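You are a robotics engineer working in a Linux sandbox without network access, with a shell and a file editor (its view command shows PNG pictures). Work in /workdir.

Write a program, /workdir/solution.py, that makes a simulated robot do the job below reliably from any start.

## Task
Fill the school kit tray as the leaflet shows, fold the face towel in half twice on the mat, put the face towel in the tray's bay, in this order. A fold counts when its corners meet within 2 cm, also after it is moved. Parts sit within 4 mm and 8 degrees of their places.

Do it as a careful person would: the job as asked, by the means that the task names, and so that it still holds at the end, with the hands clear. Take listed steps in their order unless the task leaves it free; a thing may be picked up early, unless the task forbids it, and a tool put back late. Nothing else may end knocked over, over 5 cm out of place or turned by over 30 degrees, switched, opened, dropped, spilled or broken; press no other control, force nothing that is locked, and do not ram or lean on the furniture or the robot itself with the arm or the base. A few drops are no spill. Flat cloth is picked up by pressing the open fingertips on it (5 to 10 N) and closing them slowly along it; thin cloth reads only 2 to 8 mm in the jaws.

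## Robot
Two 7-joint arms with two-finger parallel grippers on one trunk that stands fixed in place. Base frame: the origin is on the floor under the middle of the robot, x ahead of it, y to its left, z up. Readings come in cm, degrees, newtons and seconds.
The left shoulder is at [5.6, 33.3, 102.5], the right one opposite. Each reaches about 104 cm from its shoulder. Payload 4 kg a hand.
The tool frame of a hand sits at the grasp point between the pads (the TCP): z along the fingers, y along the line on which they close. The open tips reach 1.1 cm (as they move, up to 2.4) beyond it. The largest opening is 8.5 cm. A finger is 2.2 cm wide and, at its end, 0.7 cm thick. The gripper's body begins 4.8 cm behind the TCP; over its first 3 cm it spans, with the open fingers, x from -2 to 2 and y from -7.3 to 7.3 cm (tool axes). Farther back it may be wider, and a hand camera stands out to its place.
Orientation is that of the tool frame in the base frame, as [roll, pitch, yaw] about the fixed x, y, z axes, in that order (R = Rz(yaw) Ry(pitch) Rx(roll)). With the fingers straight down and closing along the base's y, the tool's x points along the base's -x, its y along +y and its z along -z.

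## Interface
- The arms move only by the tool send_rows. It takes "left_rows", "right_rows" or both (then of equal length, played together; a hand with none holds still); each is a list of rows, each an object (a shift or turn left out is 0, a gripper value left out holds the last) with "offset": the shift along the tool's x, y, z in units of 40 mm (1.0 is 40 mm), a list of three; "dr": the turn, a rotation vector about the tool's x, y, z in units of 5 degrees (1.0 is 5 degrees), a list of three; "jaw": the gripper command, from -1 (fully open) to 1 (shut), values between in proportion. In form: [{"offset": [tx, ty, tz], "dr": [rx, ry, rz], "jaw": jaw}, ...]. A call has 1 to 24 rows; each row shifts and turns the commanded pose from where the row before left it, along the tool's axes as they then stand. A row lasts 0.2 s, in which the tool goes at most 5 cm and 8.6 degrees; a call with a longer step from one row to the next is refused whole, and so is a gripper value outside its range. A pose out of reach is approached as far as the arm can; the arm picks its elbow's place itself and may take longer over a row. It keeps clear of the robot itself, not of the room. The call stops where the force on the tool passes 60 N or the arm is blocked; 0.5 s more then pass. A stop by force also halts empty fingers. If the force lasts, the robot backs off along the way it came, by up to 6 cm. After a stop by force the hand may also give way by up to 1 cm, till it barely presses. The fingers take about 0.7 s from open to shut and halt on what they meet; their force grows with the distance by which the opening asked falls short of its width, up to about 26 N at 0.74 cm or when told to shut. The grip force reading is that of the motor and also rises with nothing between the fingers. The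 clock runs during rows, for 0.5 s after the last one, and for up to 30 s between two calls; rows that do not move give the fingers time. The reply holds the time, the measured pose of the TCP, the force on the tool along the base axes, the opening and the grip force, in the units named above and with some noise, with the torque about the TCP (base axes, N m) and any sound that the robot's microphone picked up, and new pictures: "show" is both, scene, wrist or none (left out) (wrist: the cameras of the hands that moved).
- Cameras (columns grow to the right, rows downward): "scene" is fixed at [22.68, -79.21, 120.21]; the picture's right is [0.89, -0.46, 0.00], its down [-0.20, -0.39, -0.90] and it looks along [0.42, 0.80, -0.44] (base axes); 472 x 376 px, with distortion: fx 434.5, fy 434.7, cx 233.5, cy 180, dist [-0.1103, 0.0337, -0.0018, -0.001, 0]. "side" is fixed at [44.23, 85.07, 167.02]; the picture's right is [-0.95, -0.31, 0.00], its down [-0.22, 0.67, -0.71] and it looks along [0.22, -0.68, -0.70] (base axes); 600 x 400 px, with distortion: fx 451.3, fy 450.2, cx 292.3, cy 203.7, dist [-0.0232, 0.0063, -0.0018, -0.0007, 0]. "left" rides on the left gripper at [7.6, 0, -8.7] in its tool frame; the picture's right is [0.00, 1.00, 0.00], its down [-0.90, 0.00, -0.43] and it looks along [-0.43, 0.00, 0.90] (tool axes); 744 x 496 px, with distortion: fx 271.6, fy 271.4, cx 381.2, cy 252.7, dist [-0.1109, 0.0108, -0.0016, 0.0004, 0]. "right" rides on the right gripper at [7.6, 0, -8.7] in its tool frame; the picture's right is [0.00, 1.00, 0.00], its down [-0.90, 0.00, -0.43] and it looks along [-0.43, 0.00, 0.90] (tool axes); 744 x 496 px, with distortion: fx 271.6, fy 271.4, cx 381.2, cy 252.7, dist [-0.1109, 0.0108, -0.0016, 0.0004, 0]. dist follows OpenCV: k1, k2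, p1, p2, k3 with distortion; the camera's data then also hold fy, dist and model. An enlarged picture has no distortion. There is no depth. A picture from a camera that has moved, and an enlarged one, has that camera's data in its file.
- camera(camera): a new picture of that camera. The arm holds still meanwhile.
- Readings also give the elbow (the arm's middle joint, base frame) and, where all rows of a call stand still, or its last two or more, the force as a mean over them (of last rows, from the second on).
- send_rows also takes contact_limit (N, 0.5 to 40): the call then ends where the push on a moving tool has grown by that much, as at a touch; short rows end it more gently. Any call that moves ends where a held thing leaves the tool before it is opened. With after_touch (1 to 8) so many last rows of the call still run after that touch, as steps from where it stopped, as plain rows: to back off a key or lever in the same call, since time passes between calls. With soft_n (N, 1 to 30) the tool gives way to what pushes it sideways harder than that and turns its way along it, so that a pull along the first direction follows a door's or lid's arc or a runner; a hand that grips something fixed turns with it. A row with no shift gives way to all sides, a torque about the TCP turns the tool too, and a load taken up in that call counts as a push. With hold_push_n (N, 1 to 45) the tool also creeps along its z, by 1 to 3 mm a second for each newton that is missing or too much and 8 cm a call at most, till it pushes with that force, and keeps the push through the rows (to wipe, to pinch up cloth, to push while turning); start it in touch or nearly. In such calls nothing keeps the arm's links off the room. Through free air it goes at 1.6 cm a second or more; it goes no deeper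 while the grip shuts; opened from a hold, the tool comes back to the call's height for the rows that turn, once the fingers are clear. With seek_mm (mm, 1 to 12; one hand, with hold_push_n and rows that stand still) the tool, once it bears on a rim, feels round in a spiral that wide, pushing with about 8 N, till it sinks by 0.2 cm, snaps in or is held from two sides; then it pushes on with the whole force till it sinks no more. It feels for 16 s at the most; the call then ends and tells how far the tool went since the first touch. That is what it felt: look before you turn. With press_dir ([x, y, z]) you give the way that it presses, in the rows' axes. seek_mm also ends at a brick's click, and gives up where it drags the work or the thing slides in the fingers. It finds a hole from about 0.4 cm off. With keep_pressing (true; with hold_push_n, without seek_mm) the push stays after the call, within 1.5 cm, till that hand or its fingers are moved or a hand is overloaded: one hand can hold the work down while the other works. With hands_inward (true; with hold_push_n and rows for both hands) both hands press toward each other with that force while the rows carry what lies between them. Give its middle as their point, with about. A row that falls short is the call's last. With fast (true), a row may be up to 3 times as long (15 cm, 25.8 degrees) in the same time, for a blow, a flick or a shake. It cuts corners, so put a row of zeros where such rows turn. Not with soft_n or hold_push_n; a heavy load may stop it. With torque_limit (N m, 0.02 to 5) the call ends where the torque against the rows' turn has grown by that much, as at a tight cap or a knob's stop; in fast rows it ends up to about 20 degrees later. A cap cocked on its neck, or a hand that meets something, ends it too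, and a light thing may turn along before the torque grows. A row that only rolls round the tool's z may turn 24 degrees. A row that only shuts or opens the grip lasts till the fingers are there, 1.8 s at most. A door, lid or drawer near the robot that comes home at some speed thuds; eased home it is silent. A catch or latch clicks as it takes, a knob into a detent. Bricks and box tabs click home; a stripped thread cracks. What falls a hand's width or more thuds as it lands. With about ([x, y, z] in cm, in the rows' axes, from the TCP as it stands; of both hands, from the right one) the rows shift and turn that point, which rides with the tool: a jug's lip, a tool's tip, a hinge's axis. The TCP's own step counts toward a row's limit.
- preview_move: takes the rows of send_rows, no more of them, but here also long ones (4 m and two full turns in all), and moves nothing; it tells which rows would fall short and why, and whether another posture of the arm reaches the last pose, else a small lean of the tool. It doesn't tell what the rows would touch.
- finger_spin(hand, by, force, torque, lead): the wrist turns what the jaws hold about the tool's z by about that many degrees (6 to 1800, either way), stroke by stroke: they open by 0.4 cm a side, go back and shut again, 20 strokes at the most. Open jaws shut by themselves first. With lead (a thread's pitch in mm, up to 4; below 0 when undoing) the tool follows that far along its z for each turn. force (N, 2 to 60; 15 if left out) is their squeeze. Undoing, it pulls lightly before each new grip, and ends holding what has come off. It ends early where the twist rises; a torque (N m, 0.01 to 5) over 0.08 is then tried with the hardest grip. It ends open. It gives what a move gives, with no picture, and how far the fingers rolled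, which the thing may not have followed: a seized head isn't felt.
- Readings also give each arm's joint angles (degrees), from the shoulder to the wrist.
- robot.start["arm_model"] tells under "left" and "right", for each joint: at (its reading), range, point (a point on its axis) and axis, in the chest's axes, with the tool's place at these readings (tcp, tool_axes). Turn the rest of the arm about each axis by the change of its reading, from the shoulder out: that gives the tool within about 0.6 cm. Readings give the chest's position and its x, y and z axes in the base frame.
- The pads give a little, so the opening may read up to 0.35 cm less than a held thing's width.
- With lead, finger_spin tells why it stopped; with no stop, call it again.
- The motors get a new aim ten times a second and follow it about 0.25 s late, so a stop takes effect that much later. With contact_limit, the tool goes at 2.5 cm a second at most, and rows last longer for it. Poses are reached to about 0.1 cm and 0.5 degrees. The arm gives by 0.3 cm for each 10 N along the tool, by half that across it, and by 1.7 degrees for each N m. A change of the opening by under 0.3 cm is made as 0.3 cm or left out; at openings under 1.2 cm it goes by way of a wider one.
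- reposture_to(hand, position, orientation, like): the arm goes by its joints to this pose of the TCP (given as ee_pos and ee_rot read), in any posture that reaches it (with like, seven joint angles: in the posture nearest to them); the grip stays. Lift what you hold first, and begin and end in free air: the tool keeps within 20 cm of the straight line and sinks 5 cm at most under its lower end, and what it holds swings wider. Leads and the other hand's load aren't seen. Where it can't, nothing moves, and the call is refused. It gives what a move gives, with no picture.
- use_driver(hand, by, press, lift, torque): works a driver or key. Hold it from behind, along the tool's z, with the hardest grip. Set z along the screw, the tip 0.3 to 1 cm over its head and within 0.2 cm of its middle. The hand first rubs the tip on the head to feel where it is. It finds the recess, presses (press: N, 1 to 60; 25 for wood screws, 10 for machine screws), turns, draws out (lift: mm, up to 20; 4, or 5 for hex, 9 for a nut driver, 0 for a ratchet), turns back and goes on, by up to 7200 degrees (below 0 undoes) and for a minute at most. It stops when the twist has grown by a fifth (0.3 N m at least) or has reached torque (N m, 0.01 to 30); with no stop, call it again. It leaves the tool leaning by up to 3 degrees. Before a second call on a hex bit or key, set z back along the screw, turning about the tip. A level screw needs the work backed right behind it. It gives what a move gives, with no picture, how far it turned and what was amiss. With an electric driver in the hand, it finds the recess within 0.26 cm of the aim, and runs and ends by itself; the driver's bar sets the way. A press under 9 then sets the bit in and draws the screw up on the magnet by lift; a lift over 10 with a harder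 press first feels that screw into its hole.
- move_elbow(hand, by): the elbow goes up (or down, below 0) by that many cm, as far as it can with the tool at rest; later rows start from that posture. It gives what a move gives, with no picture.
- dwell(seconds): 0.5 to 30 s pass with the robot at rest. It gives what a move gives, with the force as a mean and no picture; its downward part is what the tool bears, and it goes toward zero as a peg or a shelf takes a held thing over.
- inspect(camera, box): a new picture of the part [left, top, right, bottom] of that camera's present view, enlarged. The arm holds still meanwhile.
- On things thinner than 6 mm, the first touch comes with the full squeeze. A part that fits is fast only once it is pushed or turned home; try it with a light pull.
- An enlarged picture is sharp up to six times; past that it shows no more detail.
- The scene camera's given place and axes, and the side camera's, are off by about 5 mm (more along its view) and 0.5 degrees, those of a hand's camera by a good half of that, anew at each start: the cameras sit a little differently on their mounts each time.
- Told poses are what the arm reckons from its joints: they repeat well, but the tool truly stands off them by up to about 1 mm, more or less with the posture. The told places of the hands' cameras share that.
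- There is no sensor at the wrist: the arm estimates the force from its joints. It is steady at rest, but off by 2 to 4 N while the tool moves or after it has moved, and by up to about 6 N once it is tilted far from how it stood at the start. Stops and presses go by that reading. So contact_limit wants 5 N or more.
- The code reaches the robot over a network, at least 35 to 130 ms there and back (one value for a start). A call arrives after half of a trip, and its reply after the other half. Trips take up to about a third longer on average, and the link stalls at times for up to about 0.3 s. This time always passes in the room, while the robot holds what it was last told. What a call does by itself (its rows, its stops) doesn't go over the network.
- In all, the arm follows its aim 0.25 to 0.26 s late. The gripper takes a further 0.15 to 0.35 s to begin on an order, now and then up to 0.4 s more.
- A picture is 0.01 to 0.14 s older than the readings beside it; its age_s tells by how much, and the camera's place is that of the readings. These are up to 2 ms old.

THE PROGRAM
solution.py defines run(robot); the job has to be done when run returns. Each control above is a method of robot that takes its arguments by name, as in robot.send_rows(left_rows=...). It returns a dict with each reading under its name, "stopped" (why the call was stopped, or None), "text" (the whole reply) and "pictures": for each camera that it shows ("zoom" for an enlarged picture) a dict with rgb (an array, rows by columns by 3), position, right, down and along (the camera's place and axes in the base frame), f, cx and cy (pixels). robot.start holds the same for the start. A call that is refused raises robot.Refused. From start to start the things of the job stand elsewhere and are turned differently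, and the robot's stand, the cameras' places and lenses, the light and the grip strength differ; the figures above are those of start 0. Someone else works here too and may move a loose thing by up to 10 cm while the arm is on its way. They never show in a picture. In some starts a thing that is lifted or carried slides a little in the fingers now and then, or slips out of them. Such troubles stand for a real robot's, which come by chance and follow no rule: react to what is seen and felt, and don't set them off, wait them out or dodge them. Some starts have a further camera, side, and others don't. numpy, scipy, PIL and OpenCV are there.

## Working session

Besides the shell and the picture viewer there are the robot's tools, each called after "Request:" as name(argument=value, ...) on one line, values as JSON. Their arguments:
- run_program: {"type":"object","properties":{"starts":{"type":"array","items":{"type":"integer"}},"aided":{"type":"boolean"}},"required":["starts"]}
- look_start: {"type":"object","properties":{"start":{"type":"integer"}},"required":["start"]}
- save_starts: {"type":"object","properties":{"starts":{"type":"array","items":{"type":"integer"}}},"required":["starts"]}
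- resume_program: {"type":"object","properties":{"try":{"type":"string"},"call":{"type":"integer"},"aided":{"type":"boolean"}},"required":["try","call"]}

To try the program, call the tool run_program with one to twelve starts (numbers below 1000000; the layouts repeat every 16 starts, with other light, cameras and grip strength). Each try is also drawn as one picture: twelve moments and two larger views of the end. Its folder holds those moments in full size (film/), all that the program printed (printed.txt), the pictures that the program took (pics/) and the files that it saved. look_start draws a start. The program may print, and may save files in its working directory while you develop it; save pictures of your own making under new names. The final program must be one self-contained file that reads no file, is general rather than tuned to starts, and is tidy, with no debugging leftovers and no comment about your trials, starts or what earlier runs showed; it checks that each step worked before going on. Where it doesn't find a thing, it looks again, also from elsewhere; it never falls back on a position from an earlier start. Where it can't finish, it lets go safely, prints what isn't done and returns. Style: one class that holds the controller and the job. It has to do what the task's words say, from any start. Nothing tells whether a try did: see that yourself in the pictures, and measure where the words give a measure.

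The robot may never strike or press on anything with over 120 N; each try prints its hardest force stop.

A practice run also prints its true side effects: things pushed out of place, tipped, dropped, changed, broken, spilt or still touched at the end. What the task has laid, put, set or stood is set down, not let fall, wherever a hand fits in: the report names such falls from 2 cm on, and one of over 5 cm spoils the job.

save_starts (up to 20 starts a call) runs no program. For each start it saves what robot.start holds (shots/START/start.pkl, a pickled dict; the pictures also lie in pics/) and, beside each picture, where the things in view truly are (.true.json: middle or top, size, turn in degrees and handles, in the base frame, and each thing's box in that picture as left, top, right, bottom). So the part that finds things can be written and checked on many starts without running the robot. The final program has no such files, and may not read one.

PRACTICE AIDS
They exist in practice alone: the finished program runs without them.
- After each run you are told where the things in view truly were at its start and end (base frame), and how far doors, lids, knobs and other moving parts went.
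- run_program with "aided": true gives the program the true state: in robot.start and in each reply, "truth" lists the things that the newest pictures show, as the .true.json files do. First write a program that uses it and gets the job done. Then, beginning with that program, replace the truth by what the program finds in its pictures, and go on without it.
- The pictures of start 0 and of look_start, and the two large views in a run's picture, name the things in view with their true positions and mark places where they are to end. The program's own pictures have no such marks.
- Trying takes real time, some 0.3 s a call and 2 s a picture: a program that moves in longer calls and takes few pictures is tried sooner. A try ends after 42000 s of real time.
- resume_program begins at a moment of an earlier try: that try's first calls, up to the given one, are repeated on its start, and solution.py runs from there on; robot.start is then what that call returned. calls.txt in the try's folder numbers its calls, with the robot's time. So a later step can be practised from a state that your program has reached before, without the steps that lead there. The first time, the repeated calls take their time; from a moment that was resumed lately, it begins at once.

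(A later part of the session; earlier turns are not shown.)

```bash
cd /workdir/src; cat c_see.py
```

```text
    # ------------------------------------------------------------------ seeing

    def view(self, hand, pose, picture=None):
        """What a hand's camera shows from a pose of that hand."""
        poses = {hand: pose, OTHER[hand]: self.pose(OTHER[hand])}
        hands = [(hand_shape(round(self.width(each), 1)), poses[each], .03) for each in HANDS]
        return View(picture or self.robot.start['pictures'][hand], pose @ self.mount[hand], hands)

    def look(self, hand, points=None):
        """A picture from a hand's camera at rest: all of its view, or enlarged round some points."""
        self.call('dwell', seconds=.5)
        pose = self.pose(hand)
        if points is None:
            return self.view(hand, pose, self.call('camera', camera=hand)['pictures'][hand])
        wide = self.view(hand, pose)
        pixels = np.clip(wide.project(points), 0, wide.size)
        least = max(.17, 4.5 / norm(points - wide.pose.p).min())
        half = wide.size / 2 * np.clip(((np.ptp(pixels, axis=0) + 24) / wide.size).max(), least, .9)
        centre = np.clip((pixels.min(0) + pixels.max(0)) / 2, half, wide.size - half)
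        box = np.r_[centre - half, centre + half].astype(int).tolist()
        return self.view(hand, pose, self.call('inspect', camera=hand, box=box)['pictures']['zoom'])

    def calibrate(self, hand):
        """Finds how a camera sits on its hand, from the open fingers against the towel."""
        for u in (-2, 4, -8):
            over = self.bench.apply([u, MAT[1], 24])
            self.travel(hand, self.within_reach(hand, Pose(over, tool(heading(over - SHOULDER[hand]), 33))), width=8.5)
            view = self.look(hand, (self.pose(hand) @ FINGERS_FRAME).apply(OPEN_FINGERS.points))
            view.hands, fingers = [], self.pose(hand) @ FINGERS_FRAME
            seen, support = fit(OPEN_FINGERS, fingers, view.pose, (.25, .25, .5, .1, .1, .3), [view], [])
            if support > .55:
                self.mount[hand] = FINGERS_FRAME @ seen.inverse() @ view.pose
                return
        raise Failed('the %s camera does not see its fingers' % hand)

    def in_sight(self, without):
        """The things that may hide a part, or the tray, as (shape, pose, margin)."""
        things = [(part_shape(part), pose, .03 if part in self.seated else .15)
                  for part, pose in self.places.items() if part is not without]
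        things += [(part_shape(part), self.pose(hand) @ grip.tool.inverse(), .3)
                   for hand, (part, grip) in self.held.items() if part is not without]
        things += [(STAND, self.stand, .15)] if self.stand else []
        return things + ([(BLOCK, self.tray, .05), (WALLS, self.tray, .1)] if without else [])

    def fit_tray(self, guess, view, spread=(.4, .4, .15, .2, .2, 1.5)):
        return fit(BLOCK, guess, guess @ BLOCK_TOP, spread, [view], self.in_sight(None))

    def set_tray(self, pose):
        top = pose @ BLOCK_TOP
        self.tray = place(*top.p[:2], TABLE + TRAY_HEIGHT, heading(top.R[:, 0])) @ BLOCK_TOP.inverse()
        self.places.update({part: self.seat(part) for part in self.seated})

    def locate_tray(self, views):
        """Searches pictures for the tray; tells whether it is in one."""
        points = box_points((-14.8, -9.8, .2), (14.8, 9.8, 3.3), 5.)
        guesses = spot(points, place(z=TABLE), views, [view.match('teal') for view in views], lambda p: p[:, 0] > 20)
        fits = [self.fit_tray(guess @ place(yaw=yaw), view, (.8, .8, .3, .2, .2, 3))
                for _, guess in guesses[:2] for yaw in (0, 180) for view in views if view.shows(guess.p)]
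        pose, support = max(fits, key=lambda found: found[1], default=(None, 0))
        if support > .5:
            self.set_tray(pose)
        return support > .5

    def measure_tray(self, hand):
        """Brings the tray's pose up to date from where a hand stands."""
        for _ in range(2):
            pose, support = self.fit_tray(self.tray, self.look(hand, self.tray.apply(BLOCK.points)))
            if support > .55:
                return self.set_tray(pose)
            self.locate_tray([self.look(hand)])
        raise Failed('the tray is not to be seen')

    def ground(self, point):
        """The height on which a thing would lie at a point."""
        u, v, _ = self.tray.local(point)
        if abs(u) < 15 and abs(v) < 10:
            return TABLE + (TRAY_HEIGHT if u > 5 else FLOOR)
        return TABLE + TOWEL_THICKNESS * (np.abs(self.bench.local(point) - MAT)[:2].max() < TOWEL / 2)

    def on_table(self, points):
        u, v, _ = self.bench.local(points).T
        return (u > -27) & (v > -15) & (v < 103) & (u < np.where((v > 1) & (v < 61), 19, 43))

    def fit_part(self, part, guess, views, spread):
        """Fits a part that stands or lies; the notebook stands in its stand."""
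        others = self.in_sight(part) + [(STAND, guess, .3)] * int(part is NOTEBOOK and guess.R[2, 2] > .9)
        pose, support = fit(part_shape(part), guess, Pose(middle(part, guess), np.eye(3)), spread, views, others)
        if part.round and pose.R[2, 2] < .9:
            pose = pose @ place(yaw=heading(-pose.R[2]))
        return pose, support

    def locate(self, part, views, stances, spread=(.5, .5, .15, .5, .5, 10)):
        """Searches pictures for a part in some stances; returns (how sure, pose)."""
        covered = [self.bench.apply(LEAFLET)]
        covered += [pose.apply(part_points(other, 50.) * 1.05) for other, pose in self.places.items() if other is not part]
        matches = [view.match(part.colour, covered if part.colour == 'white' else []) for view in views]

        def tried(guess):
            if guess.R[2, 2] > .9 and guess.R[:, 0] @ self.bench.R[:, 0] < 0:  # what stands faces the robot
                guess = guess @ place(yaw=180)
            pose, support = self.fit_part(part, guess, views, spread)
            body = pose.apply(coloured_points(part, pose.R))[None]
            cover = [view.covers(match, body)[0] for view, match in zip(views, matches)]
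            return support * min(1, max(cover) / .7) * np.clip(min(cover) / .25, 0, 1), pose

        found = [(0., None)]
        for stance in stances:
            points = coloured_points(part, stance.R)
            for _, guess in spot(points, stance.shifted((TABLE + .3) * UP), views, matches, self.on_table):
                centre = guess.apply(points.mean(0))
                if part is not NOTEBOOK or stance.R[2, 2] < .9:
                    guess = guess.shifted((self.ground(centre) - TABLE - .3) * UP)
                found.append(tried(guess))
                if part.round and part.cap < part.size[2] and stance.R[2, 2] < .9:
                    found.append(tried(reversed_ends(part, guess).shifted((part.size[2] - part.cap) * guess.R[:, 2])))
        best = max(found, key=lambda option: option[0])
        return max(best, tried(best[1]), key=lambda option: option[0]) if best[0] else best

    def free_hand(self, pose):
        """The empty hand that is nearest to a pose; the other one makes room for it."""
        hand = min((hand for hand in HANDS if hand not in self.held), key=lambda hand: norm(wrist_offset(hand, pose)))
        self.park(OTHER[hand])
        return hand

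    def survey(self, near):
        """Yields pictures of the bench from above, the last three at a time: first near a point, then farther off."""
        spots = [self.bench @ Pose(np.array([u, v, 25.]), tool(0, 32))
                 for u, v in ((-16, -5), (-5, 8), (-16, 24), (-5, 40), (-16, 56), (-5, 76), (-16, 86), (4, 66))]
        views = []
        for pose in sorted(spots, key=lambda pose: norm((pose.p + 9 * self.bench.R[:, 0] - near)[:2])):
            hand = self.free_hand(pose)
            self.travel(hand, self.within_reach(hand, pose), width=8.5)
            views.append(self.look(hand))
            yield views[-3:]

    def examine(self, part, point):
        """Looks from three sides at a point where a part may be; tells whether it has found its pose."""
        hand = self.free_hand(Pose(point, tool(0)))
        azimuth, views = heading(point - SHOULDER[hand]), []
        for offset in ((-3, -8, 0), (-15, 0, 0), (-3, 8, 0)):
            pose = Pose(at(point + rz(azimuth) @ offset, CLEAR + 2), tool(azimuth, 25))
            self.travel(hand, self.within_reach(hand, pose), width=8.5)
            views.append(self.look(hand, point + circle(part.size[2] + 8)))
        seat, support = self.fit_seated(part, views)
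        if support > .5 and seat:
            self.seated.append(part)
            self.set_tray(self.tray)
            return True
        found = [self.locate(part, views, stances(part), (.5, .5, .4, 3, 3, 10))]
        if found[0][0] < .65:
            found.append(self.locate(part, views, stances(part, (-22, 22)), (.7, .7, 1, 9, 9, 10)))
        sure, pose = max(found, key=lambda option: option[0])
        if sure > .4:
            self.places[part] = self.head_first(part, pose, views) if pose.R[2, 2] < .7 else pose
        return sure > .4

    @staticmethod
    def head_first(part, pose, views):
        """Tells the ends of a lying part apart: toward its foot it shows more green."""
        lead = 0.
        for view in views:
            eye = pose.local(view.pose.p) - part.size[2] / 2 * UP
            face = flat(eye) * part.size[0] / 2 if part.round else np.sign(eye[0]) * part.size[0] / 2 * X
            across = np.linspace(-.4, .4, 15)[:, None] * part.size[1] * np.cross(UP, unit(face))
            green = view.read(view.rgb[..., 1], view.project(pose.apply([face + across + share * part.size[2] * UP for share in (.27, .73)])))
            lead += unit(eye) @ unit(face) * (green[0].mean() - green[1].mean())
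        return pose if lead > 0 else reversed_ends(part, pose)

    def fit_seated(self, part, views):
        """Whether a part, looked for in its socket, stands on the socket's floor; and how well the views bear that out."""
        seat = self.seat(part)
        pose, support = fit(part_shape(part), seat, seat @ place(z=2.), (.12, .12, .4, 2, 2, 1), views, self.in_sight(part))
        offset = seat.local(pose.p)
        return norm(offset[:2]) < .5 and abs(offset[2]) < .4, support

    def find_strays(self):
        """Finds the parts that have fallen or been moved."""
        for part, near in list(self.astray.items()):
            tried = [near] if part in self.places else []
            self.places.pop(part, None)
            if not (tried and self.examine(part, near)):
                for views in self.survey(near):
                    sure, pose = max((self.locate(part, some, stances(part)) for some in (views[-1:], views[-2:])), key=lambda option: option[0])
                    if sure > .25 and all(norm(middle(part, pose) - point) > 4 for point in tried):
                        tried.append(middle(part, pose))
                        if self.examine(part, tried[-1]):
                            break
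                else:
                    raise Failed('the %s is not to be found' % part.name)
            if part is NOTEBOOK and self.places[part].R[2, 2] > .9 and part not in self.seated:
                self.stand = self.places[part]
            del self.astray[part]

    def find_loose_parts(self):
        """Finds the parts that stand on the bench, the notebook in its stand."""
        for views in self.survey(self.bench.apply([0, 65, 0])):
            for part in sorted(set(LEAFLET_ORDER) - set(self.places), key=lambda part: part is ERASER) * (len(views) > 1):
                sure, pose = self.locate(part, views, [place()])
                if sure > .52:
                    self.places[part] = pose
            if len(self.places) == len(LEAFLET_ORDER):
                break
        self.stand = self.places.get(NOTEBOOK)
        self.astray = {part: self.bench.apply([0, 65, 0]) for part in LEAFLET_ORDER if part not in self.places}

    def watch(self, hand):
        """Takes the idle hand to where its camera sees, from the side, what the other hand holds."""
        worker = self.pose(OTHER[hand])
        part, grip = self.held[OTHER[hand]]
        where = worker @ grip.tool.inverse()
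        arm = joints(OTHER[hand], worker)
        arm[1] = self.state[OTHER[hand] + '_elbow']
        arm, options = polyline(arm, 5.), []
        furniture = np.vstack([points for points, _ in self.obstacles(self.tray, {}, None)[:2]])
        for azimuth, distance, aside, lean in itertools.product(range(-135, 136, 15), (32, 42, 54, 68), (-35, 0, 35), (35, 55)):
            along = rz(azimuth)[:, 0]
            pose = Pose(at(where.p - distance * along, CLEAR + 3), tool(azimuth + aside, lean))
            cost = strain(hand, pose) + 8 * (1 - abs(along @ worker.R[:, 1])) + distance / 10
            if cost < np.inf and self.view(hand, pose).shows(where.apply([[0, 0, -5], [0, 0, 7]])).all():
                own = polyline(joints(hand, pose), 5.)
                cost += above(-norm(own[:, None] - arm).min(), -26, 3) + above(-norm(own[:, None] - furniture).min(), -16, 2)
                options.append((cost + above(-own[6:, 0].min(), -25, 3), pose))
        shape, best = part_shape(part), []
        for cost, pose in sorted(options, key=lambda option: option[0])[:25]:
            shown = shape.points[shape.edges(where, self.view(hand, pose), self.in_sight(part))]
            best.append((cost + 10 / (1 + (shown[:, 2] < .1).sum() / 3), pose))
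        if best:
            self.travel(hand, cheapest(best)[1], width=8.5)

    def measure_held(self, hand, at_tray):
        """Measures how a part sits in the fingers; at the tray, returns the tray's pose as that hand sees it."""
        part, grip = self.held[hand]
        if self.width(hand) < grip.width - .5:
            raise Failed('the %s is no longer in the fingers' % part.name)
        points = (self.pose(hand) @ grip.tool.inverse()).apply(part_points(part, 50.))
        points = np.vstack([points, self.tray.apply(BLOCK.points)]) if at_tray else np.vstack([points - 2 * UP, points])
        own, side = self.look(hand, points), self.look(OTHER[hand], points)
        tray = None
        if at_tray:
            tray, support = self.fit_tray(self.tray, own)
            if support < .45:
                raise Failed('the tray is not where it was')
            self.set_tray(tray)
            seen, support = fit(BLOCK, tray, side.pose, (.1, .1, .1, .25, .25, .25), [side], self.in_sight(None))
            side.pose = tray @ seen.inverse() @ side.pose if support > .35 else side.pose
        pose = self.pose(hand)
        for doubt in (1, 3):
            where, support = fit(part_shape(part), pose @ grip.tool.inverse(), pose.shifted(pose.R[:, 2]),
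                                 (.35 * doubt, .07, .35 * doubt, .5, 4 * doubt, .5), [own, side], self.in_sight(part))
            if support > .4:
                self.held[hand] = part, grip._replace(tool=where.inverse() @ pose)
                return tray
        raise Failed('the %s does not sit in the fingers as it should' % part.name)
```

```bash
cd /workdir/src; cat d_plan.py e_parts.py
```

```text
    # ------------------------------------------------------------------ choosing grips

    def seat(self, part, tray=None):
        return (tray or self.tray) @ place(*part.socket, FLOOR)

    def obstacles(self, tray, places, without):
        """What a hand has to keep clear of, as (points, wanted gap) for each thing; the cabinet comes first."""
        rim = box_points((-15, -10, TRAY_HEIGHT), (5, 10, TRAY_HEIGHT), 1.)
        rim = rim[np.abs(rim[:, :2] - BAY[:2]).max(1) > 9.5]
        block = box_points((5, -10, TRAY_HEIGHT), (15, 10, TRAY_HEIGHT), 1.)
        leaflet = box_points((0, 1, 0), (0, 61, 29), 2.5) @ turn(Y, 30).T + LEAFLET[0, 0] * X
        cabinet = box_points((-2, -40, 0), (30, -24, 50), 3.)
        things = [(self.bench.apply(cabinet), 3.), (self.bench.apply(leaflet), 1.5), (tray.apply(rim), .8), (tray.apply(block), .3)]
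        if self.stand:
            things.append((self.stand.apply(box_points((-2.2, -5.3, 0), (2.2, 5.3, 3), 1.)), 1.2))
        return things + [(pose.apply(part_points(part)), 1.2) for part, pose in places.items() if part is not without]

    @staticmethod
    def grips(part, lying):
        """The ways to hold a part by its upper end; for one that lies, also with the fingertips short of its far side."""
        found = []
        depths = (1.9,) if part is ERASER else (3.,) if part is NOTEBOOK else (3.2, 2.2)
        sides = (0,) if part.round else (90, 270) if part is NOTEBOOK else (0, 90, 180, 270)
        for azimuth, lean, depth in itertools.product(sides, (-45, -30, -15, 0, 10, 20, 27, 35, 42, 50, 60), depths):
            width, breadth, R = part.size[azimuth % 180 == 0], part.size[azimuth % 180 > 0], tool(azimuth, lean)
            sine, cosine = abs(R[2, 0]), abs(R[2, 2])
            beyond = min(1.2 * sine, breadth / 2 - .15 - 1.1 * cosine) if lying and abs(lean) > 40 else 1.2 * sine
            ends = (part.size[2] - depth + 1.1 * sine) * UP + beyond * flat(R[:, 2])
            for aside in (-2.9, 2.9) if part is NOTEBOOK else (0,):
                if aside * R[1, 2] <= 1e-6:
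                    pose = Pose(ends + aside * Y - tip(width) * R[:, 2], R)
                    cost = (lean / 40) ** 2 + 2 * (depths[0] - depth) + width / 3
                    skews = (0, -1, 1, -1.6, 1.6) if part is NOTEBOOK else (0,)
                    found += [Grip(pose, width, lean, skew, cost + 10 * abs(skew)) for skew in skews]
        return found

    @staticmethod
    def taking_pose(source, grip):
        """Where the hand goes to take a part; a skew grip leans toward one face to gain reach."""
        pose = source @ grip.tool
        toward = grip.skew * np.sign(grip.tool.R[1, 2])
        return Pose(pose.p, source.R @ rz(7 * toward) @ turn(Y, -3 * grip.skew) @ grip.tool.R) if grip.skew else pose

    @staticmethod
    def opening(grip, taking):
        return min(8.5, grip.width + (1.6 if taking else .7))

    def grip_cost(self, hand, grip, where, things, taking):
        """How awkward and how tight it is for a hand to take or leave a part at a pose."""
        pose = self.taking_pose(where, grip) if taking else where @ grip.tool
        cost, width = strain(hand, pose), self.opening(grip, taking)
        if cost == np.inf:
            return cost
        middles, halves = hand_boxes(width)
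        if (pose.apply(middles)[:, 2] - halves @ np.abs(pose.R[2])).min() < TABLE + .05:
            return np.inf
        for points, wanted in things:
            gap = hand_gap(pose, width, points)
            cost += 8 * above(-gap, -wanted, wanted) + 100 * (gap < .15)
        return cost

    @staticmethod
    def alike(part, pose):
        """The poses in which a part looks and fits the same."""
        turns = range(0, 360, 15) if part.round else (0, 180) if part is CRAYONS else (0,)
        return [pose @ place(yaw=angle) for angle in turns]

    def best_ends(self, part, holds, pose, things, taking):
        """For each hold (hand, grip) that works, the best of a part's like poses: {number: (cost, pose)}."""
        ends = {i: cheapest((self.grip_cost(*hold, where, things, taking), where) for where in self.alike(part, pose))
                for i, hold in enumerate(holds) if taking or not hold[1].skew}
        return {i: end for i, end in ends.items() if end[0] < np.inf}

    def plan(self, part, tray, places):
        """The best way for a part to its socket, as (cost, legs), with as few changes of grip as will do."""
        things = self.obstacles(tray, places, part)
        holds = list(itertools.product(HANDS, self.grips(part, part in places and places[part].R[2, 2] < .7)))
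        if self.held:
            holds += [(hand, grip._replace(skew=0)) for hand, (_, grip) in self.held.items()]
            ways = {len(holds) - 1: (0, [Leg(*holds[-1], None, None)])}
        else:
            ways = {i: (cost + holds[i][1].cost, [Leg(*holds[i], where, None)])
                    for i, (cost, where) in self.best_ends(part, holds, places[part], things, True).items()}
        leaves = self.best_ends(part, holds, self.seat(part, tray), things, False)
        best = np.inf, None
        for good_enough in (8, 30, np.inf):
            best = cheapest([best] + [(cost + leaves[i][0] + above(abs(holds[i][1].lean - 8), 12, 10), ending(legs, leaves[i][1]))
                                      for i, (cost, legs) in ways.items() if i in leaves])
            if best[0] <= good_enough:
                return best
            ways = self.handovers(ways, holds) if part is NOTEBOOK else self.stopovers(ways, holds, part, tray, things)

    def stopovers(self, ways, holds, part, tray, things):
        """Carries ways on by standing the part in the bay, or on a free spot of the bench, and taking it anew."""
        everything = np.vstack([points for points, _ in things])
        free = [spot for spot in (self.bench @ place(u, v) for v in (57, 64, 72, 80) for u in (-13, -6))
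                if norm(everything[:, :2] - spot.p[:2]).min() > 6.5]
        spots = [(0, tray @ place(-4, 1.5, FLOOR))] + [(3, spot) for spot in free[:1]]
        longer = {}
        for (extra, spot), yaw in itertools.product(spots, (0,) if part.round else range(0, 180 if part is CRAYONS else 360, 15)):
            near = [thing for thing in things if norm(thing[0] - spot.p).min() < 22]
            stops = self.alike(part, spot @ place(yaw=yaw))
            arrival = np.inf, None
            for (cost, legs), stop in itertools.product(sorted(ways.values(), key=lambda way: way[0]), stops):
                if cost < arrival[0]:
                    arrival = cheapest([arrival, (cost + self.grip_cost(*legs[-1][:2], stop, near, False), ending(legs, stop))])
            for (i, (hand, grip)), stop in itertools.product(enumerate(holds), stops):
                cost, known = arrival[0] + extra + SECOND_GRIP + grip.cost, longer.get(i, (np.inf,))[0]
                if cost < known:
                    cost += self.grip_cost(hand, grip, stop, near, True)
                    if cost < known:
                        longer[i] = cost, arrival[1] + [Leg(hand, grip, stop, None)]
        return longer

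    def handovers(self, ways, holds):
        """Carries ways on by passing the notebook from hand to hand in the air."""
        meetings = [self.bench @ place(-8, v, 6, yaw) for v in (22, 32) for yaw in range(0, 360, 15)]
        strains = np.array([[strain(hand, meeting @ grip.tool) for meeting in meetings] for hand, grip in holds])
        across = np.array([meeting.R[1] for meeting in meetings])
        longer = {}
        for i, (cost, legs) in sorted(ways.items(), key=lambda item: item[1][0]):
            giver, first = holds[i]
            points = first.tool.apply(hand_points(first.width, 2.5))
            for j, (taker, second) in enumerate(holds):
                apart = across @ (second.tool.R[:, 2] - first.tool.R[:, 2]) * SIDE[giver]
                effort = cost + SECOND_GRIP + second.cost + strains[i] + strains[j] + above(-apart, -.8, .25)
                known = longer.get(j, (np.inf,))[0]
                if giver == taker or second.skew or effort.min() >= known:
                    continue
                gap = min(hand_gap(second.tool.shifted(-back * second.tool.R[:, 2]), 3.5, points) for back in (0, 3, 6))
                total, meeting = effort.min() + above(-gap, -2.5, 1), meetings[effort.argmin()]
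                if gap > 1 and total < known:
                    longer[j] = total, ending(legs, meeting) + [Leg(taker, second, meeting, None)]
        return longer

    # ------------------------------------------------------------------ filling the tray

    def find_bench(self):
        """Finds the tray, whose first place gives the bench its frame, and calibrates the cameras over it."""
        for azimuth in (0, 40, -40):
            self.move({hand: Pose(np.array([46, 28 * SIDE[hand], 107.]), tool(azimuth, 25)) for hand in HANDS}, width=8.5)
            if self.locate_tray([self.look(hand) for hand in HANDS]):
                break
        else:
            raise Failed('the tray is not to be seen')
        self.bench = self.tray
        for hand in ('right', 'left'):
            self.park(OTHER[hand])
            self.calibrate(hand)
        self.measure_tray('left')
        self.bench = self.tray

    def shift_tray(self, goal):
        """Slides the tray to a pose, holding the front wall of its bay."""
        def wall(tray, side):
            return tray @ Pose(np.array([-14.8, 0, 1.4 + tip(0)]), tool(90 * side))

        _, (hand, side) = cheapest((strain(hand, wall(self.tray, side)) + strain(hand, wall(goal, side)), (hand, side))
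                                   for hand in HANDS for side in (-1, 1))
        self.park(OTHER[hand])
        for _ in range(4):
            self.travel(hand, wall(self.tray, side).shifted(14 * UP), width=2.6)
            self.measure_tray(hand)
            if norm(self.tray.p - goal.p) < 1.5 and angle_between(self.tray, goal) < 5:
                return
            self.travel(hand, wall(self.tray, side).shifted(3 * UP))
            if not self.move({hand: wall(self.tray, side)}, contact_limit=12):
                continue
            self.grip(hand, 0)
            if self.width(hand) > .1:
                self.follow({hand: self.line(hand, self.pose(hand), wall(goal, side), .7, 1.5)})
                self.set_tray(goal)
            self.grip(hand, 2.6)
        raise Failed('the tray does not slide')

    def hover(self, hand, pose):
        """A pose right over another, from which the hand looks without touching anything."""
        tops = [where.apply(part_points(part, 50.))[:, 2].max() for part, where in self.places.items()
                if norm((where.p - pose.p)[:2]) < 20]
        return self.within_reach(hand, self.raised(hand, pose.shifted(2 * UP), max(tops + [TABLE + 8]) + 1.5))

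    def check_bench(self, hand):
        """Makes sure that the loose parts in a hand's view are still where they were seen."""
        view = self.look(hand)
        for part, pose in self.places.items():
            shape = part_shape(part)
            if part not in self.seated and len(shape.edges(pose, view, self.in_sight(part))) > len(shape.points) / 5 \
                    and norm((pose.p - self.pose(hand).p)[:2]) < 20 \
                    and self.fit_part(part, pose, [view], (.25, .25, .1, .5, .5, 3))[1] < .25:
                raise Moved(part)

    def take(self, part, leg):
        """Looks at a part from close by, takes it and lifts it off."""
        hand, grip = leg.hand, leg.grip
        likeness = self.places[part].inverse() @ leg.source
        self.travel(hand, self.hover(hand, self.taking_pose(leg.source, grip)), width=self.opening(grip, True))
        self.check_bench(hand)
        view = self.look(hand, self.places[part].apply(part_points(part, 50.) * [1.6, 1.2, 1]))
        tilt = .3 if self.places[part].R[2, 2] > .99 else 2
        where, support = self.fit_part(part, self.places[part], [view], (.3, .3, .08, tilt, tilt, .1 if part.round and tilt < 1 else 4))
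        if support < .45:
            raise Moved(part)
        self.places[part] = where
        goal, here = self.taking_pose(where @ likeness, grip), self.pose(hand)
        level = self.within_reach(hand, Pose(at(goal.p, here.p[2]), goal.R))
        self.follow({hand: self.line(hand, here, level, 1.) + self.line(hand, level, goal.shifted(3.6 * UP), 2.)})
        if not self.move({hand: goal}, .5, contact_limit=12) and norm(self.pose(hand).p - goal.p) > .5:
            self.rise(hand, 4)
            raise Failed('the hand met something on its way to the ' + part.name)
        self.grip(hand, grip.width - .7)
        if abs(self.width(hand) - grip.width + .15) > .45:
            self.grip(hand, self.opening(grip, True))
            self.rise(hand, 4)
            raise Failed('the jaws missed the ' + part.name)
        del self.places[part]
        self.held[hand] = part, grip
        self.rise(hand, 4 if part is NOTEBOOK else 1.5, .8)

    def holding(self, hand, where):
        """The pose of a hand that puts the part that it holds at a pose."""
        return where @ self.held[hand][1].tool

    def let_go(self, hand):
        part, grip = self.held.pop(hand)
        self.places[part] = self.pose(hand) @ grip.tool.inverse()
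        self.grip(hand, self.opening(grip, False))
        self.rise(hand, 3.6)

    def stand_down(self, hand, where):
        """Stands the held part upright on a level surface."""
        self.travel(hand, self.holding(hand, where).shifted(4 * UP))
        self.watch(OTHER[hand])
        self.measure_held(hand, False)
        self.move({hand: self.holding(hand, where).shifted(.8 * UP)}, 1.)
        self.move({hand: self.holding(hand, where)}, .2, contact_limit=8)
        self.let_go(hand)

    def pass_on(self, giver, where, grip):
        """Passes the held notebook to the other hand."""
        taker = OTHER[giver]
        self.travel(giver, self.holding(giver, where))
        self.watch(taker)
        self.measure_held(giver, False)
        self.move({giver: self.holding(giver, where)}, 1.)
        goal = where @ grip.tool
        back = goal.shifted(-6 * goal.R[:, 2])
        self.travel(taker, back.shifted(-8 * SIDE[giver] * Y), width=3.)
        if not (self.move({taker: back}, 2.) and self.move({taker: goal}, contact_limit=12)):
            self.move({taker: back}, 2.)
            raise Failed('the hands do not meet')
        self.grip(taker, 0)
        if self.width(taker) < .25:
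            self.grip(taker, 3.)
            self.move({taker: back}, 2.)
            raise Failed('the jaws missed the notebook')
        self.held[taker] = self.held.pop(giver)[0], grip
        self.grip(giver, 3.)
        here = self.pose(giver)
        clear = here.shifted(-6 * here.R[:, 2])
        self.follow({giver: self.line(giver, here, clear, 1.5) + self.line(giver, clear, clear.shifted(8 * SIDE[giver] * Y))})

    def insert(self, hand, likeness):
        """Lowers the held part into its socket, and sees that it has entered before it goes all the way."""
        part, depth = self.held[hand][0], TRAY_HEIGHT - FLOOR

        def over(tray, height, aside=(0, 0)):
            return self.holding(hand, self.seat(part, tray) @ place(*aside, height) @ likeness)

        self.travel(hand, over(self.tray, depth + 2.5))
        self.watch(OTHER[hand])
        for aside in ((0, 0), (0, 0), (.12, 0), (-.12, 0), (0, .2), (0, -.2)):
            tray = self.measure_held(hand, True)
            self.move({hand: over(tray, depth + 1.2, aside)}, 1.)
            self.move({hand: over(tray, depth + .4, aside)}, .4)
            self.move({hand: over(tray, depth - .9, aside)}, .2, contact_limit=8)
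            tray = self.measure_held(hand, True)
            foot = self.seat(part, tray).inverse() @ self.pose(hand) @ self.held[hand][1].tool.inverse()
            if foot.apply(part_points(part, 50.))[:, 2].min() < depth - .5 and foot.R[2, 2] > np.cos(np.radians(4)):
                self.move({hand: over(tray, .05)}, .4, contact_limit=10)
                self.let_go(hand)
                return self.check_seat(part, hand)
            self.rise(hand, 2.5)
        raise Failed('the %s does not enter its socket' % part.name)

    def check_seat(self, part, hand):
        """Looks with both hands whether a part stands on the floor of its socket."""
        self.move({hand: self.within_reach(hand, self.pose(hand).shifted(3 * UP))})
        points = np.vstack([self.seat(part).apply(part_points(part, 50.)), self.tray.apply(BLOCK.points)])
        views = [self.look(each, points) for each in (hand, OTHER[hand])]
        for view in views:
            seen, support = self.fit_tray(self.tray, view)
            view.pose = self.tray @ seen.inverse() @ view.pose if support > .4 else view.pose
        seated, support = self.fit_seated(part, views)
        if not seated or support < .4:
            raise Moved(part)
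        self.seated.append(part)
        self.set_tray(self.tray)

    def put_in(self, part):
        _, legs = self.plan(part, self.tray, self.places)
        if legs is None:
            raise Failed('no hand can take the ' + part.name)
        for leg, following in zip(legs, legs[1:] + [None]):
            self.park(OTHER[leg.hand])
            if leg.hand not in self.held:
                self.take(part, leg)
            if following is None:
                self.insert(leg.hand, self.seat(part).inverse() @ leg.target)
            elif part is NOTEBOOK:
                self.pass_on(leg.hand, leg.target, following.grip)
            else:
                self.stand_down(leg.hand, leg.target)

    def empty_hands(self):
        """Sets down in the bay whatever a hand still holds."""
        for hand, (part, grip) in list(self.held.items()):
            with contextlib.suppress(Failed):
                self.park(OTHER[hand])
                pose = self.pose(hand)
                points = (pose @ grip.tool.inverse()).apply(part_points(part, 50.))
                self.travel(hand, pose.shifted(self.tray.apply(BAY + 4.5 * UP) - at(points.mean(0), points[:, 2].min())))
                self.move({hand: self.pose(hand).shifted(-4.3 * UP)}, .3, contact_limit=6)
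            if hand in self.held:
                self.let_go(hand)
                self.astray[part] = middle(part, self.places[part])

    def fill_tray(self):
        self.find_loose_parts()
        self.shift_tray(self.bench @ place(-PULL))
        for part in LEAFLET_ORDER:
            troubles = []
            while part not in self.seated:
                try:
                    self.recover(troubles)
                    if part not in self.seated:
                        self.put_in(part)
                except Failed as trouble:
                    troubles.append(trouble)
                    if len(troubles) > 7:
                        raise
        self.shift_tray(self.bench)

    def recover(self, troubles):
        """Finds anew what failed steps may have moved; after two failures in a row a held part is set down."""
        if troubles and isinstance(troubles[-1], Moved):
            part = troubles[-1].part
            self.astray[part] = middle(part, self.places[part])
        for hand, (part, grip) in list(self.held.items()):
            if self.width(hand) < grip.width - .5 or isinstance(troubles[-1], Slipped):
                self.astray[part] = at(self.pose(hand).p, TABLE)
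                del self.held[hand]
        if len(troubles) % 2 == 0 and NOTEBOOK in self.seated:
            self.empty_hands()
        if troubles:
            over = self.tray @ Pose(np.array([-6, 0, 22.]), tool(0, 32))
            hand = self.free_hand(over)
            self.travel(hand, self.within_reach(hand, over), width=8.5)
            self.measure_tray(hand)
        self.find_strays()
```

```bash
cd /workdir/src; cat f_towel.py dev.py dev2.py x3.py x4.py; cat ../mk.sh; cat ../ed.py; cat ../shots.py
```

```text
    # ------------------------------------------------------------------ folding the towel

    @staticmethod
    def outline(view, height):
        """The towel's outline in a view, taken to lie at a height over the table."""
        mask = cv2.morphologyEx(view.colours['pink'].astype(np.uint8), cv2.MORPH_OPEN, np.ones((2, 2)), anchor=(0, 0))
        contours = cv2.findContours(mask, cv2.RETR_EXTERNAL, cv2.CHAIN_APPROX_NONE)[0]
        if not contours or cv2.contourArea(max(contours, key=cv2.contourArea)) < 800:
            raise Failed('the towel is not to be seen')
        return view.on_level(max(contours, key=cv2.contourArea)[:, 0].astype(float), TABLE + height) - height * UP

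    def see_towel(self, around, height):
        """Looks down on the towel; returns its outline, and the pose and size of the oblong round it, turned nearly as `around`."""
        back = self.bench.R[:, 0] * max(abs(around.R[:, 0] @ self.bench.R[:, 0]) * 16, 16)
        over = Pose(at(around.p - back, TABLE + 25), self.bench.R @ tool(0, 28))
        hand = self.free_hand(over)
        self.travel(hand, self.within_reach(hand, over), width=8.5)
        outline = self.outline(self.look(hand), height)
        (x, y), _, angle = cv2.minAreaRect(outline[:, :2].astype(np.float32))
        cloth = place(x, y, TABLE, heading(around.R[:, 0]) + wrap(angle - heading(around.R[:, 0]), 90))
        return outline, cloth, np.ptp(cloth.local(outline), axis=0)[:2]

    @staticmethod
    def corner(outline, frame, x, y):
        return outline[(outline @ frame.R @ [x, y, 0]).argmax()]

    def see_corner(self, hand, frame, x, y, expected, height):
        """Finds a corner of the towel from where a hand stands; x and y tell which one in a frame."""
        outline = self.outline(self.look(hand), height)
        near = outline[norm(outline - expected) < 7]
        if not len(near) or norm(self.corner(near, frame, x, y) - expected) > 5:
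            raise Failed('the towel is not where it was')
        return self.corner(near, frame, x, y)

    def stance(self, hand, frame, points, lean, sides=(-90, 90)):
        """The best tool axes, within a frame, for carrying cloth along its x through some points: (cost, axes)."""
        things = self.obstacles(self.tray, self.places, None)
        options = []
        for side in sides:
            poses = [fingertips(point, frame.R @ tool(side, lean), 0) for point in points]
            cost = sum(strain(hand, pose) + sum(above(-hand_gap(pose, 3., thing), -1, .3) for thing, _ in things) for pose in poses)
            options.append((cost + lean / 8, tool(side, lean)))
        return cheapest(options)

    def pinch(self, spots, width, layers, force=7):
        """Presses open fingertips on the towel and closes them along it; spots are the poses of the touch."""
        for height in (3, 0):
            self.move({hand: fingertips(spot.p + (layers * .55 + height) * UP, spot.R, width) for hand, spot in spots.items()}, width=width)
        rows = [{}] * 3 + [{'jaw': jaw(opening)} for opening in np.linspace(width, 0, 5)[1:]]
        down = -next(iter(spots.values())).R[2]
        self.call('send_rows', **{hand + '_rows': rows for hand in spots}, hold_push_n=force, press_dir=down.tolist())
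        self.check_pinch(spots, layers)

    def check_pinch(self, hands, layers):
        if min(map(self.width, hands)) < .15 * layers:
            raise Slipped('the towel is not in the fingers')

    def carry(self, holds, corners, step=1.8):
        """Moves pinched cloth along a broken line of (x, y, z, yaw); holds are the fingertips' poses in the moving frame."""
        corners = np.array(corners)
        corners[:, 3] = np.unwrap(corners[:, 3], period=360)
        frames = [place(*values) for values in polyline(corners, step)]
        paths = {hand: [self.within_reach(hand, fingertips(*(frame @ hold), 0)) for frame in frames] for hand, hold in holds.items()}
        if not self.follow(paths):
            raise Failed('the arms cannot carry the towel there')

    def release(self, hands, width):
        self.call('send_rows', **{hand + '_rows': [{'jaw': jaw(width)}] for hand in hands})
        self.move({hand: self.within_reach(hand, self.pose(hand).shifted(5 * UP)) for hand in hands}, 1.4)

    def first_fold(self):
        """Lays one edge of the open towel on the opposite one, a hand at each corner; returns the frame of the second fold."""
        mat = self.bench @ place(*MAT)
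        outline, cloth, size = self.see_towel(mat, .45)
        if np.abs(size - TOWEL - .8).max() > 2.5:
            raise Failed('the towel does not lie open')
        span, options = TOWEL / 2 - P['iv'] + P['slack'], []
        for frame, lean in itertools.product((cloth, cloth @ place(yaw=90)), (10, 20, 28, 35)):
            sides = {hand: SIDE[hand] * np.sign(frame.R[1, 1]) for hand in HANDS}
            top = frame.local(mat.p)[0] - 20
            stances = {hand: self.stance(hand, frame, frame.apply([[-13.5, side * span, 0], [top, side * span, 13], [top + 17, side * span, 4]]), lean)
                       for hand, side in sides.items()}
            options.append((sum(cost for cost, _ in stances.values()), (frame, sides, top, {hand: R for hand, (_, R) in stances.items()})))
        cost, (frame, sides, top, axes) = cheapest(options)
        if cost == np.inf:
            raise Failed('the hands do not reach the towel')
        onward = -np.sign(frame.local(self.tray.apply(BAY))[1] - frame.local(mat.p)[1])

        corners = {hand: self.corner(outline, frame, -1, side) for hand, side in sides.items()}
        for hand in HANDS:
            self.travel(hand, self.within_reach(hand, fingertips(corners[hand] + 9 * UP, frame.R @ axes[hand], 4.5)), width=4.5)
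        seen = {hand: self.see_corner(hand, frame, -1, side, corners[hand], .5) for hand, side in sides.items()}
        if max(norm(seen[hand] - corners[hand]) for hand in HANDS) > 1.5:
            raise Failed('the towel is not where it was')
        edge = between(seen, sides)
        self.pinch({hand: Pose(seen[hand] + edge.R @ [P['iu'], -side * P['iv'], 0], edge.R @ axes[hand]) for hand, side in sides.items()}, 4.5, 1)

        holds = {hand: Pose(side * span * Y, axes[hand]) for hand, side in sides.items()}
        frame = Pose(frame.p, edge.R)
        start = frame.local(edge.p) + P['iu'] * X
        aside = start[1] + np.clip(frame.local(self.bench.apply(MAT - 1.5 * Y))[1] - start[1], -2, 2) * P['steer']
        self.carry(holds, way(frame, start + .2 * UP, start + [-1, 0, 5], (top, aside, 13), (top + 5, aside, 13), (top + 9, aside, 10)))
        self.check_pinch(HANDS, 1)
        seen = {hand: self.see_corner(hand, frame, 1, side, frame.apply([top + 21, aside + side * TOWEL / 2, 0]), .6) for hand, side in sides.items()}
        end = between(seen, sides) @ place(-P['short1'], onward * P['shift'])
        holds = {hand: Pose(side * (span - P['slack2']) * Y, axes[hand]) for hand, side in sides.items()}
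        self.carry(holds, way(frame, (top + 9, aside, 10)) + way(end, (-4, 0, 6.5), (-1.5, 0, 4), (0, 0, 1.5)), 1.4)
        self.check_pinch(HANDS, 1)
        self.release(HANDS, 3.)
        return end @ place(-3.5, 0, 0, 90 * onward), -onward

    def second_fold(self, around, open_side):
        """Lays one end of the halved towel on the other, holding the middle of that end; returns the folded towel's pose."""
        outline, frame, size = self.see_towel(around, 1.)
        if np.abs(size - [TOWEL + 1.5, TOWEL / 2 + .5]).max() > 2.5:
            raise Failed('the first fold is not true')
        across = -open_side * P['pos']
        start, end = (self.corner(outline, frame, x, open_side) for x in (-1, 1))
        points = [start + frame.R @ [2, across, 0], frame.p + 12 * UP, end + frame.R @ [-4, across, 3]]
        _, (hand, axes) = cheapest((cost, (hand, axes)) for hand in HANDS for lean in (20, 28, 35)
                                   for cost, axes in [self.stance(hand, frame, points, lean)])
        self.park(OTHER[hand])
        self.travel(hand, self.within_reach(hand, fingertips(points[0] + 10 * UP, frame.R @ axes, 4.5)), width=4.5)
        seen = self.see_corner(hand, frame, -1, open_side, start, .6)
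        if norm(seen - start) > 1.5:
            raise Failed('the towel is not where it was')
        spot = Pose(seen, frame.R) @ place(P['ins'], across)
        self.pinch({hand: spot @ Pose(np.zeros(3), axes)}, 4.5, 2)

        holds = {hand: Pose(np.zeros(3), axes)}
        self.carry(holds, way(spot, (0, 0, .5), (.5, 0, 5), (6, 0, 10.5), (12, 0, 12), (15, 0, 10)))
        self.check_pinch(holds, 2)
        end = Pose(self.see_corner(hand, frame, 1, open_side, end, 1.1), frame.R) @ place(-P['short2'], across + open_side * P['skew'])
        self.carry(holds, way(spot, (15, 0, 10)) + way(end, (-3.5, 0, 7), (-1.2, 0, 4.5), (0, 0, 2.5)), 1.4)
        self.check_pinch(holds, 2)
        self.release(holds, 3.5)
        return end @ place(-4)

    def stow(self, around):
        """Takes the folded towel by its last fold and draws it into the bay."""
        outline, frame, size = self.see_towel(around, 1.8)
        if np.abs(size - TOWEL / 2 - .8).max() > 2.5:
            raise Failed('the second fold is not true')
        width = P['w3']
        spot = frame @ place(width / 2 - P['off3'] - size[0] / 2)
        bay = self.tray @ place(*BAY, 90)
        _, (hand, axes) = cheapest((cost + self.stance(hand, bay, [bay.apply([-5, 0, 2])], lean, (side,))[0], (hand, axes))
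                                   for hand in HANDS for lean in (20, 28, 35) for side in (-90, 90)
                                   for cost, axes in [self.stance(hand, frame, [spot.p], lean, (side,))])
        self.park(OTHER[hand])
        self.travel(hand, self.within_reach(hand, fingertips(spot.p + 8 * UP, frame.R @ axes, width)), width=width)
        self.pinch({hand: spot @ Pose(np.zeros(3), axes)}, width, 4, 10)

        holds, hi, x = {hand: Pose(np.zeros(3), axes)}, P['hi'], P['x3']
        self.carry(holds, way(spot, (0, 0, 1), (-1.5, 0, hi)) + way(bay, (14, 0, hi), (4, 0, hi), (x + 2.5, 0, 5), (x + .7, 0, 2.5), (x, 0, 1.8)), 1.6)
        self.check_pinch(holds, 4)
        self.mark('laid', hand)
        if P['jog']:
            self.carry(holds, way(bay, (x, 0, 1.8), (x + P['jog'], 0, 1.8)), .7)
            self.mark('jogged', hand)
        self.move({hand: self.pose(hand).shifted(bay.R @ [-P['rel'], 0, .6])}, .6, width=P['wrel'])
        self.rise(hand, 6, 1.5)
        return bay


import pickle, time, builtins
np.set_printoptions(suppress=True, precision=2, linewidth=220)
_log = open('log.txt', 'w')
def log(*a): builtins.print(*a, file=_log, flush=True)
TRUE = {NOTEBOOK: 'yellow squared notebook', ERASER: 'eraser', HIGHLIGHTER: 'highlighter', CRAYONS: 'crayon box', TUBE: 'pencil tube', GLUE: 'glue stick'}
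def txt(pose): return '%s yaw %.1f tilt %.1f' % (pose.p, heading(pose.R[:, 0]), np.degrees(np.arccos(min(1, pose.R[2, 2]))))
class Logged(KitPacker):
    n = 0; tag = ''
    def __init__(self, robot):
        super().__init__(robot); self.shots = []; self.t0 = time.time(); self.known = {}; self.note(robot.start)
    def note(self, r):
        for t in r.get('truth', []): self.known[t['name']] = t
    def call(self, control, **a):
        self.n += 1
        slip = None
        try: r = super().call(control, **a)
        except self.robot.Refused as e:
            log(self.n, control, 'REFUSED', e); raise
        except Failed as e:
            slip = e; r = self.state; r['pictures'] = {}
        self.note(r)
        extra = [l for l in r['text'].split('\n') if not l.startswith(('left_', 'right_', 'time', 'chest', 'truth')) and 'joints allow' not in l]
        for h in HANDS:
            if h + '_rows' in a or a.get('hand') == h:
                s = self.state
                log(self.n, 't%.0f' % s['time'], control[:4], len(a.get(h + '_rows', [])), h[0].upper(), self.pose(h).p, 'F', s[h + '_contact_force'], 'w', s[h + '_grip_width'], s[h + '_grip_force'], 'q', np.round(s[h + '_joint angles']).astype(int).tolist(), r['stopped'] or '', *extra)
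        for cam, p in (r.get('pictures') or {}).items():
            self.shots.append(dict(n=self.n, cam=cam, of=a.get('camera', cam), box=a.get('box'), tag=self.tag, pic={k: v for k, v in p.items() if k != 'rgb'}, truth=r.get('truth'),
                                   poses={h: tuple(self.pose(h)) for h in HANDS}, widths={h: self.width(h) for h in HANDS}, tray=self.tray and tuple(self.tray),
                                   places={q.name: tuple(v) for q, v in self.places.items()}, extra=getattr(self, 'extra', None)))
            pickle.dump(self.shots, open('shots.pkl', 'wb'))
            log(self.n, 'picture', cam, self.tag)
        if slip: raise slip
        return r
    def follow(self, paths, **k):
        ok = super().follow(paths, **k)
        for h, p in paths.items():
            e = p[-1].inverse() @ self.pose(h)
            a = Rotation.from_matrix(e.R).as_rotvec(degrees=True) @ p[-1].R.T
            log('      err', self.pose(h).p - p[-1].p, a)
        return ok
    def plan(self, part, tray, places):
        c, legs = super().plan(part, tray, places)
        log('PLAN', part.name, '%.0f' % c, ' + '.join('%s lean %d az %d->%d skew %g' % (l.hand, l.grip.lean, heading(((l.source or l.target) @ l.grip.tool).R[:, 1]) + 90, heading((l.target @ l.grip.tool).R[:, 1]) + 90, l.grip.skew) for l in legs or []))
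        return c, legs
    def tp(self, part):
        t = self.known.get(TRUE[part])
        return t and (np.array(t['centre']), t['tilt'], t['yaw'])
    def cmp(self, part, pose):
        t = self.tp(part)
        return '%s %s' % (part.name, txt(pose)) + (' | centre err %s true tilt %s yaw %s' % (pose.apply(part.size[2] / 2 * UP) - t[0], t[1], t[2]) if t else '')
    def step(self, name, *a):
        self.tag = name; log('==', name, *a, 'real %.0f' % (time.time() - self.t0))
    def set_tray(self, pose):
        super().set_tray(pose); b = self.known.get("tray's bay")
        log('   tray', txt(self.tray), *(('err', self.tray.apply(BAY)[:2] - b['top'][:2], '%.1f' % wrap(heading(self.tray.R[:, 0]) - b['yaw'] - 90, 180)) if b else ()))
    def calibrate(self, hand):
        self.step('calibrate'); old = self.mount[hand]; super().calibrate(hand); d = old.inverse() @ self.mount[hand]
        log('   mount', hand, d.p, Rotation.from_matrix(d.R).as_rotvec(degrees=True))
    def find_loose_parts(self):
        self.step('survey'); super().find_loose_parts()
        for p in self.places: log('   found', self.cmp(p, self.places[p]))
    def examine(self, part, point):
        self.step('examine', part.name, point); r = super().examine(part, point)
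        log('   examined', r and self.cmp(part, self.places[part])); return r
    def unwind(self, hand): self.step('unwind'); print('[unwind]', end=' '); super().unwind(hand)
    def locate(self, part, *a):
        r = super().locate(part, *a); log('   locate', part.name, '%.2f' % r[0], r[1] and txt(r[1])); return r
    def shift_tray(self, goal): self.step('shift'); super().shift_tray(goal)
    def take(self, part, leg): self.step('take ' + part.name); super().take(part, leg)
    def insert(self, hand, likeness): self.step('insert'); super().insert(hand, likeness)
    def pass_on(self, *a): self.step('pass'); super().pass_on(*a)
    def stand_down(self, *a): self.step('stand down'); super().stand_down(*a)
    def check_seat(self, part, hand):
        self.step('check seat')
        try: super().check_seat(part, hand)
        finally: log('RESULT', self.cmp(part, self.seat(part)))
    def measure_held(self, hand, at_tray):
        part, old = self.held[hand]; r = super().measure_held(hand, at_tray); new = self.held[hand][1]
        d = old.tool.inverse() @ new.tool
        log('   HELD', self.cmp(part, self.pose(hand) @ new.tool.inverse()), 'change', d.p, Rotation.from_matrix(d.R).as_rotvec(degrees=True)); return r
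    def recover(self, troubles):
        if troubles: self.step('recover', troubles[-1]); print('[%d: %s]' % (len(self.seated), troubles[-1]), end=' ')
        super().recover(troubles)
    def mark(self, tag, hand=None):
        if hand: self.tag = tag; self.call('camera', camera=hand)
        t = self.known.get('face towel')
        if not t: return
        C = np.array(t['own_corners']); sp = norm(C[:, None, :2] - C[None, :, :2]).max()
        log('TOWEL', tag, C.tolist(), t['top_z'], t['lies_open'], 'spread %.1f' % sp); self.marks[tag] = C; return sp
    marks = {}
    def see_towel(self, around, height):
        self.step('see towel'); r = super().see_towel(around, height); log('   cloth', txt(r[1]), r[2]); self.mark('seen%.1f' % height); return r
    def see_corner(self, hand, frame, x, y, expected, height):
        self.tag = 'corner'; r = super().see_corner(hand, frame, x, y, expected, height); t = self.known.get('face towel')
        if t:
            d = (r - np.array(t['own_corners'])) @ frame.R; log('   CORNER', hand, x, y, 'vs expected', (r - expected) @ frame.R, 'vs truth', *[(i, d[i, :2]) for i in range(4) if norm(d[i, :2]) < 4])
        return r
    def stance(self, *a):
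        r = super().stance(*a); return r
P = dict(iv=1.2, iu=1.6, slack=.1, slack2=0, steer=1, short1=4.2, shift=1.2, pos=7.4, ins=2.3, short2=4., skew=0, w3=8.4, off3=.5, hi=9, x3=-4.2, jog=0, rel=1.2, wrel=5.5)
_fit = fit
def fit(shape, pose, frame, spread, views, others):
    t = time.process_time(); r = _fit(shape, pose, frame, spread, views, others); d = frame.inverse() @ r[0] @ pose.inverse() @ frame
    if len(views) < 3 and spread[0] != .5: log('      fit support %.2f' % r[1], d.p, Rotation.from_matrix(d.R).as_rotvec(degrees=True), '%.1fs' % (time.process_time() - t))
    return r
def run(robot):
    import traceback
    b = Logged(robot)
    try:
        b.find_bench(); b.fill_tray()
        for h in HANDS: b.park(h)
    except Exception as e:
        log(traceback.format_exc()); print('ERROR', repr(e))
    print('seated', len(b.seated), 'calls', b.n, 'sim', b.state['time'], 'real', round(time.time() - b.t0))
def run(robot):
    import traceback
    b = Logged(robot); rng = np.random.default_rng(int(abs(robot.start['pictures']['scene']['position'][0]) * 100))
    P['jog'] = rng.choice([0, 3.]); log('P', P)
    try:
        b.find_bench()
        around, side = b.first_fold()
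        around = b.second_fold(around, side)
        bay = b.stow(around)
        b.see_towel(bay, 2.2)
    except Exception as e:
        log(traceback.format_exc()); print('ERROR', repr(e))
    print('jog', P['jog'], *['%s %.1f' % (k, norm(C[:, None, :2] - C[None, :, :2]).max()) for k, C in list(b.marks.items())[2:]], 'real', round(time.time() - b.t0))
#!/bin/bash
cd /workdir/src; cat a_head.py a_see.py b_move.py c_see.py d_plan.py e_parts.py $( [ -f f_towel.py ] && echo f_towel.py ) dev.py dev2.py "$@" > ../solution.py; python -m py_compile ../solution.py && wc -l ../solution.py
def edit(p, *pairs):
    p='/workdir/src/'+p; s=open(p).read()
    for a,b in pairs:
        assert s.count(a)==1,(p,a,s.count(a)); s=s.replace(a,b)
    open(p,'w').write(s)
def method(p,name,text):
    """replace a method (or top-level function) by text"""
    import re
    p='/workdir/src/'+p; s=open(p).read()
    m=re.search(r'^((?: {4})?)(@\w+[^\n]*\n\1)?def %s\('%name,s,re.M); ind=m[1]
    e=re.compile(r'\n\n+(?=%s\S)'%ind).search(s,m.end())
    end=e.start() if e else len(s.rstrip('\n'))
    new=s[:m.start()]+text.strip('\n')+s[end:] if text.strip() else s[:m.start()].rstrip('\n')+s[end:]
    open(p,'w').write(new)
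import pickle,glob,cv2,numpy as np,os
def shots(run,rgb=True):
    S=pickle.load(open(run+'/shots.pkl','rb')); F=[f for f in sorted(glob.glob(run+'/pics/*.png')) if not os.path.basename(f).startswith('000_')]
    for s,f in zip(S,F):
        assert s['cam'] in f,(s['cam'],f); s['file']=f
    return S[:len(F)]
def pic(s):
    return dict(s['pic'],rgb=cv2.imread(s['file'])[:,:,::-1].copy())
def sheet(ims,nc,w,out='v/m.png'):
    o=[]
    for im,t in ims:
        im=cv2.resize(im,(w,int(round(w*im.shape[0]/im.shape[1]))),interpolation=cv2.INTER_AREA).copy(); cv2.putText(im,t,(3,14),0,0.45,(255,255,0),1); o.append(im)
    h=max(i.shape[0] for i in o); o=[np.pad(i,((0,h-i.shape[0]),(0,0),(0,0))) for i in o]
    while len(o)%nc:o.append(np.zeros_like(o[0]))
    cv2.imwrite(out,np.vstack([np.hstack(o[i:i+nc]) for i in range(0,len(o),nc)])[:,:,::-1])
if __name__=='__main__':
    import sys
    S={s['n']:s for s in shots(sys.argv[1])}
    sheet([(pic(S[int(n)])['rgb'],'%s %s'%(n,S[int(n)]['tag'])) for n in sys.argv[4:]],int(sys.argv[2]),int(sys.argv[3]))
```

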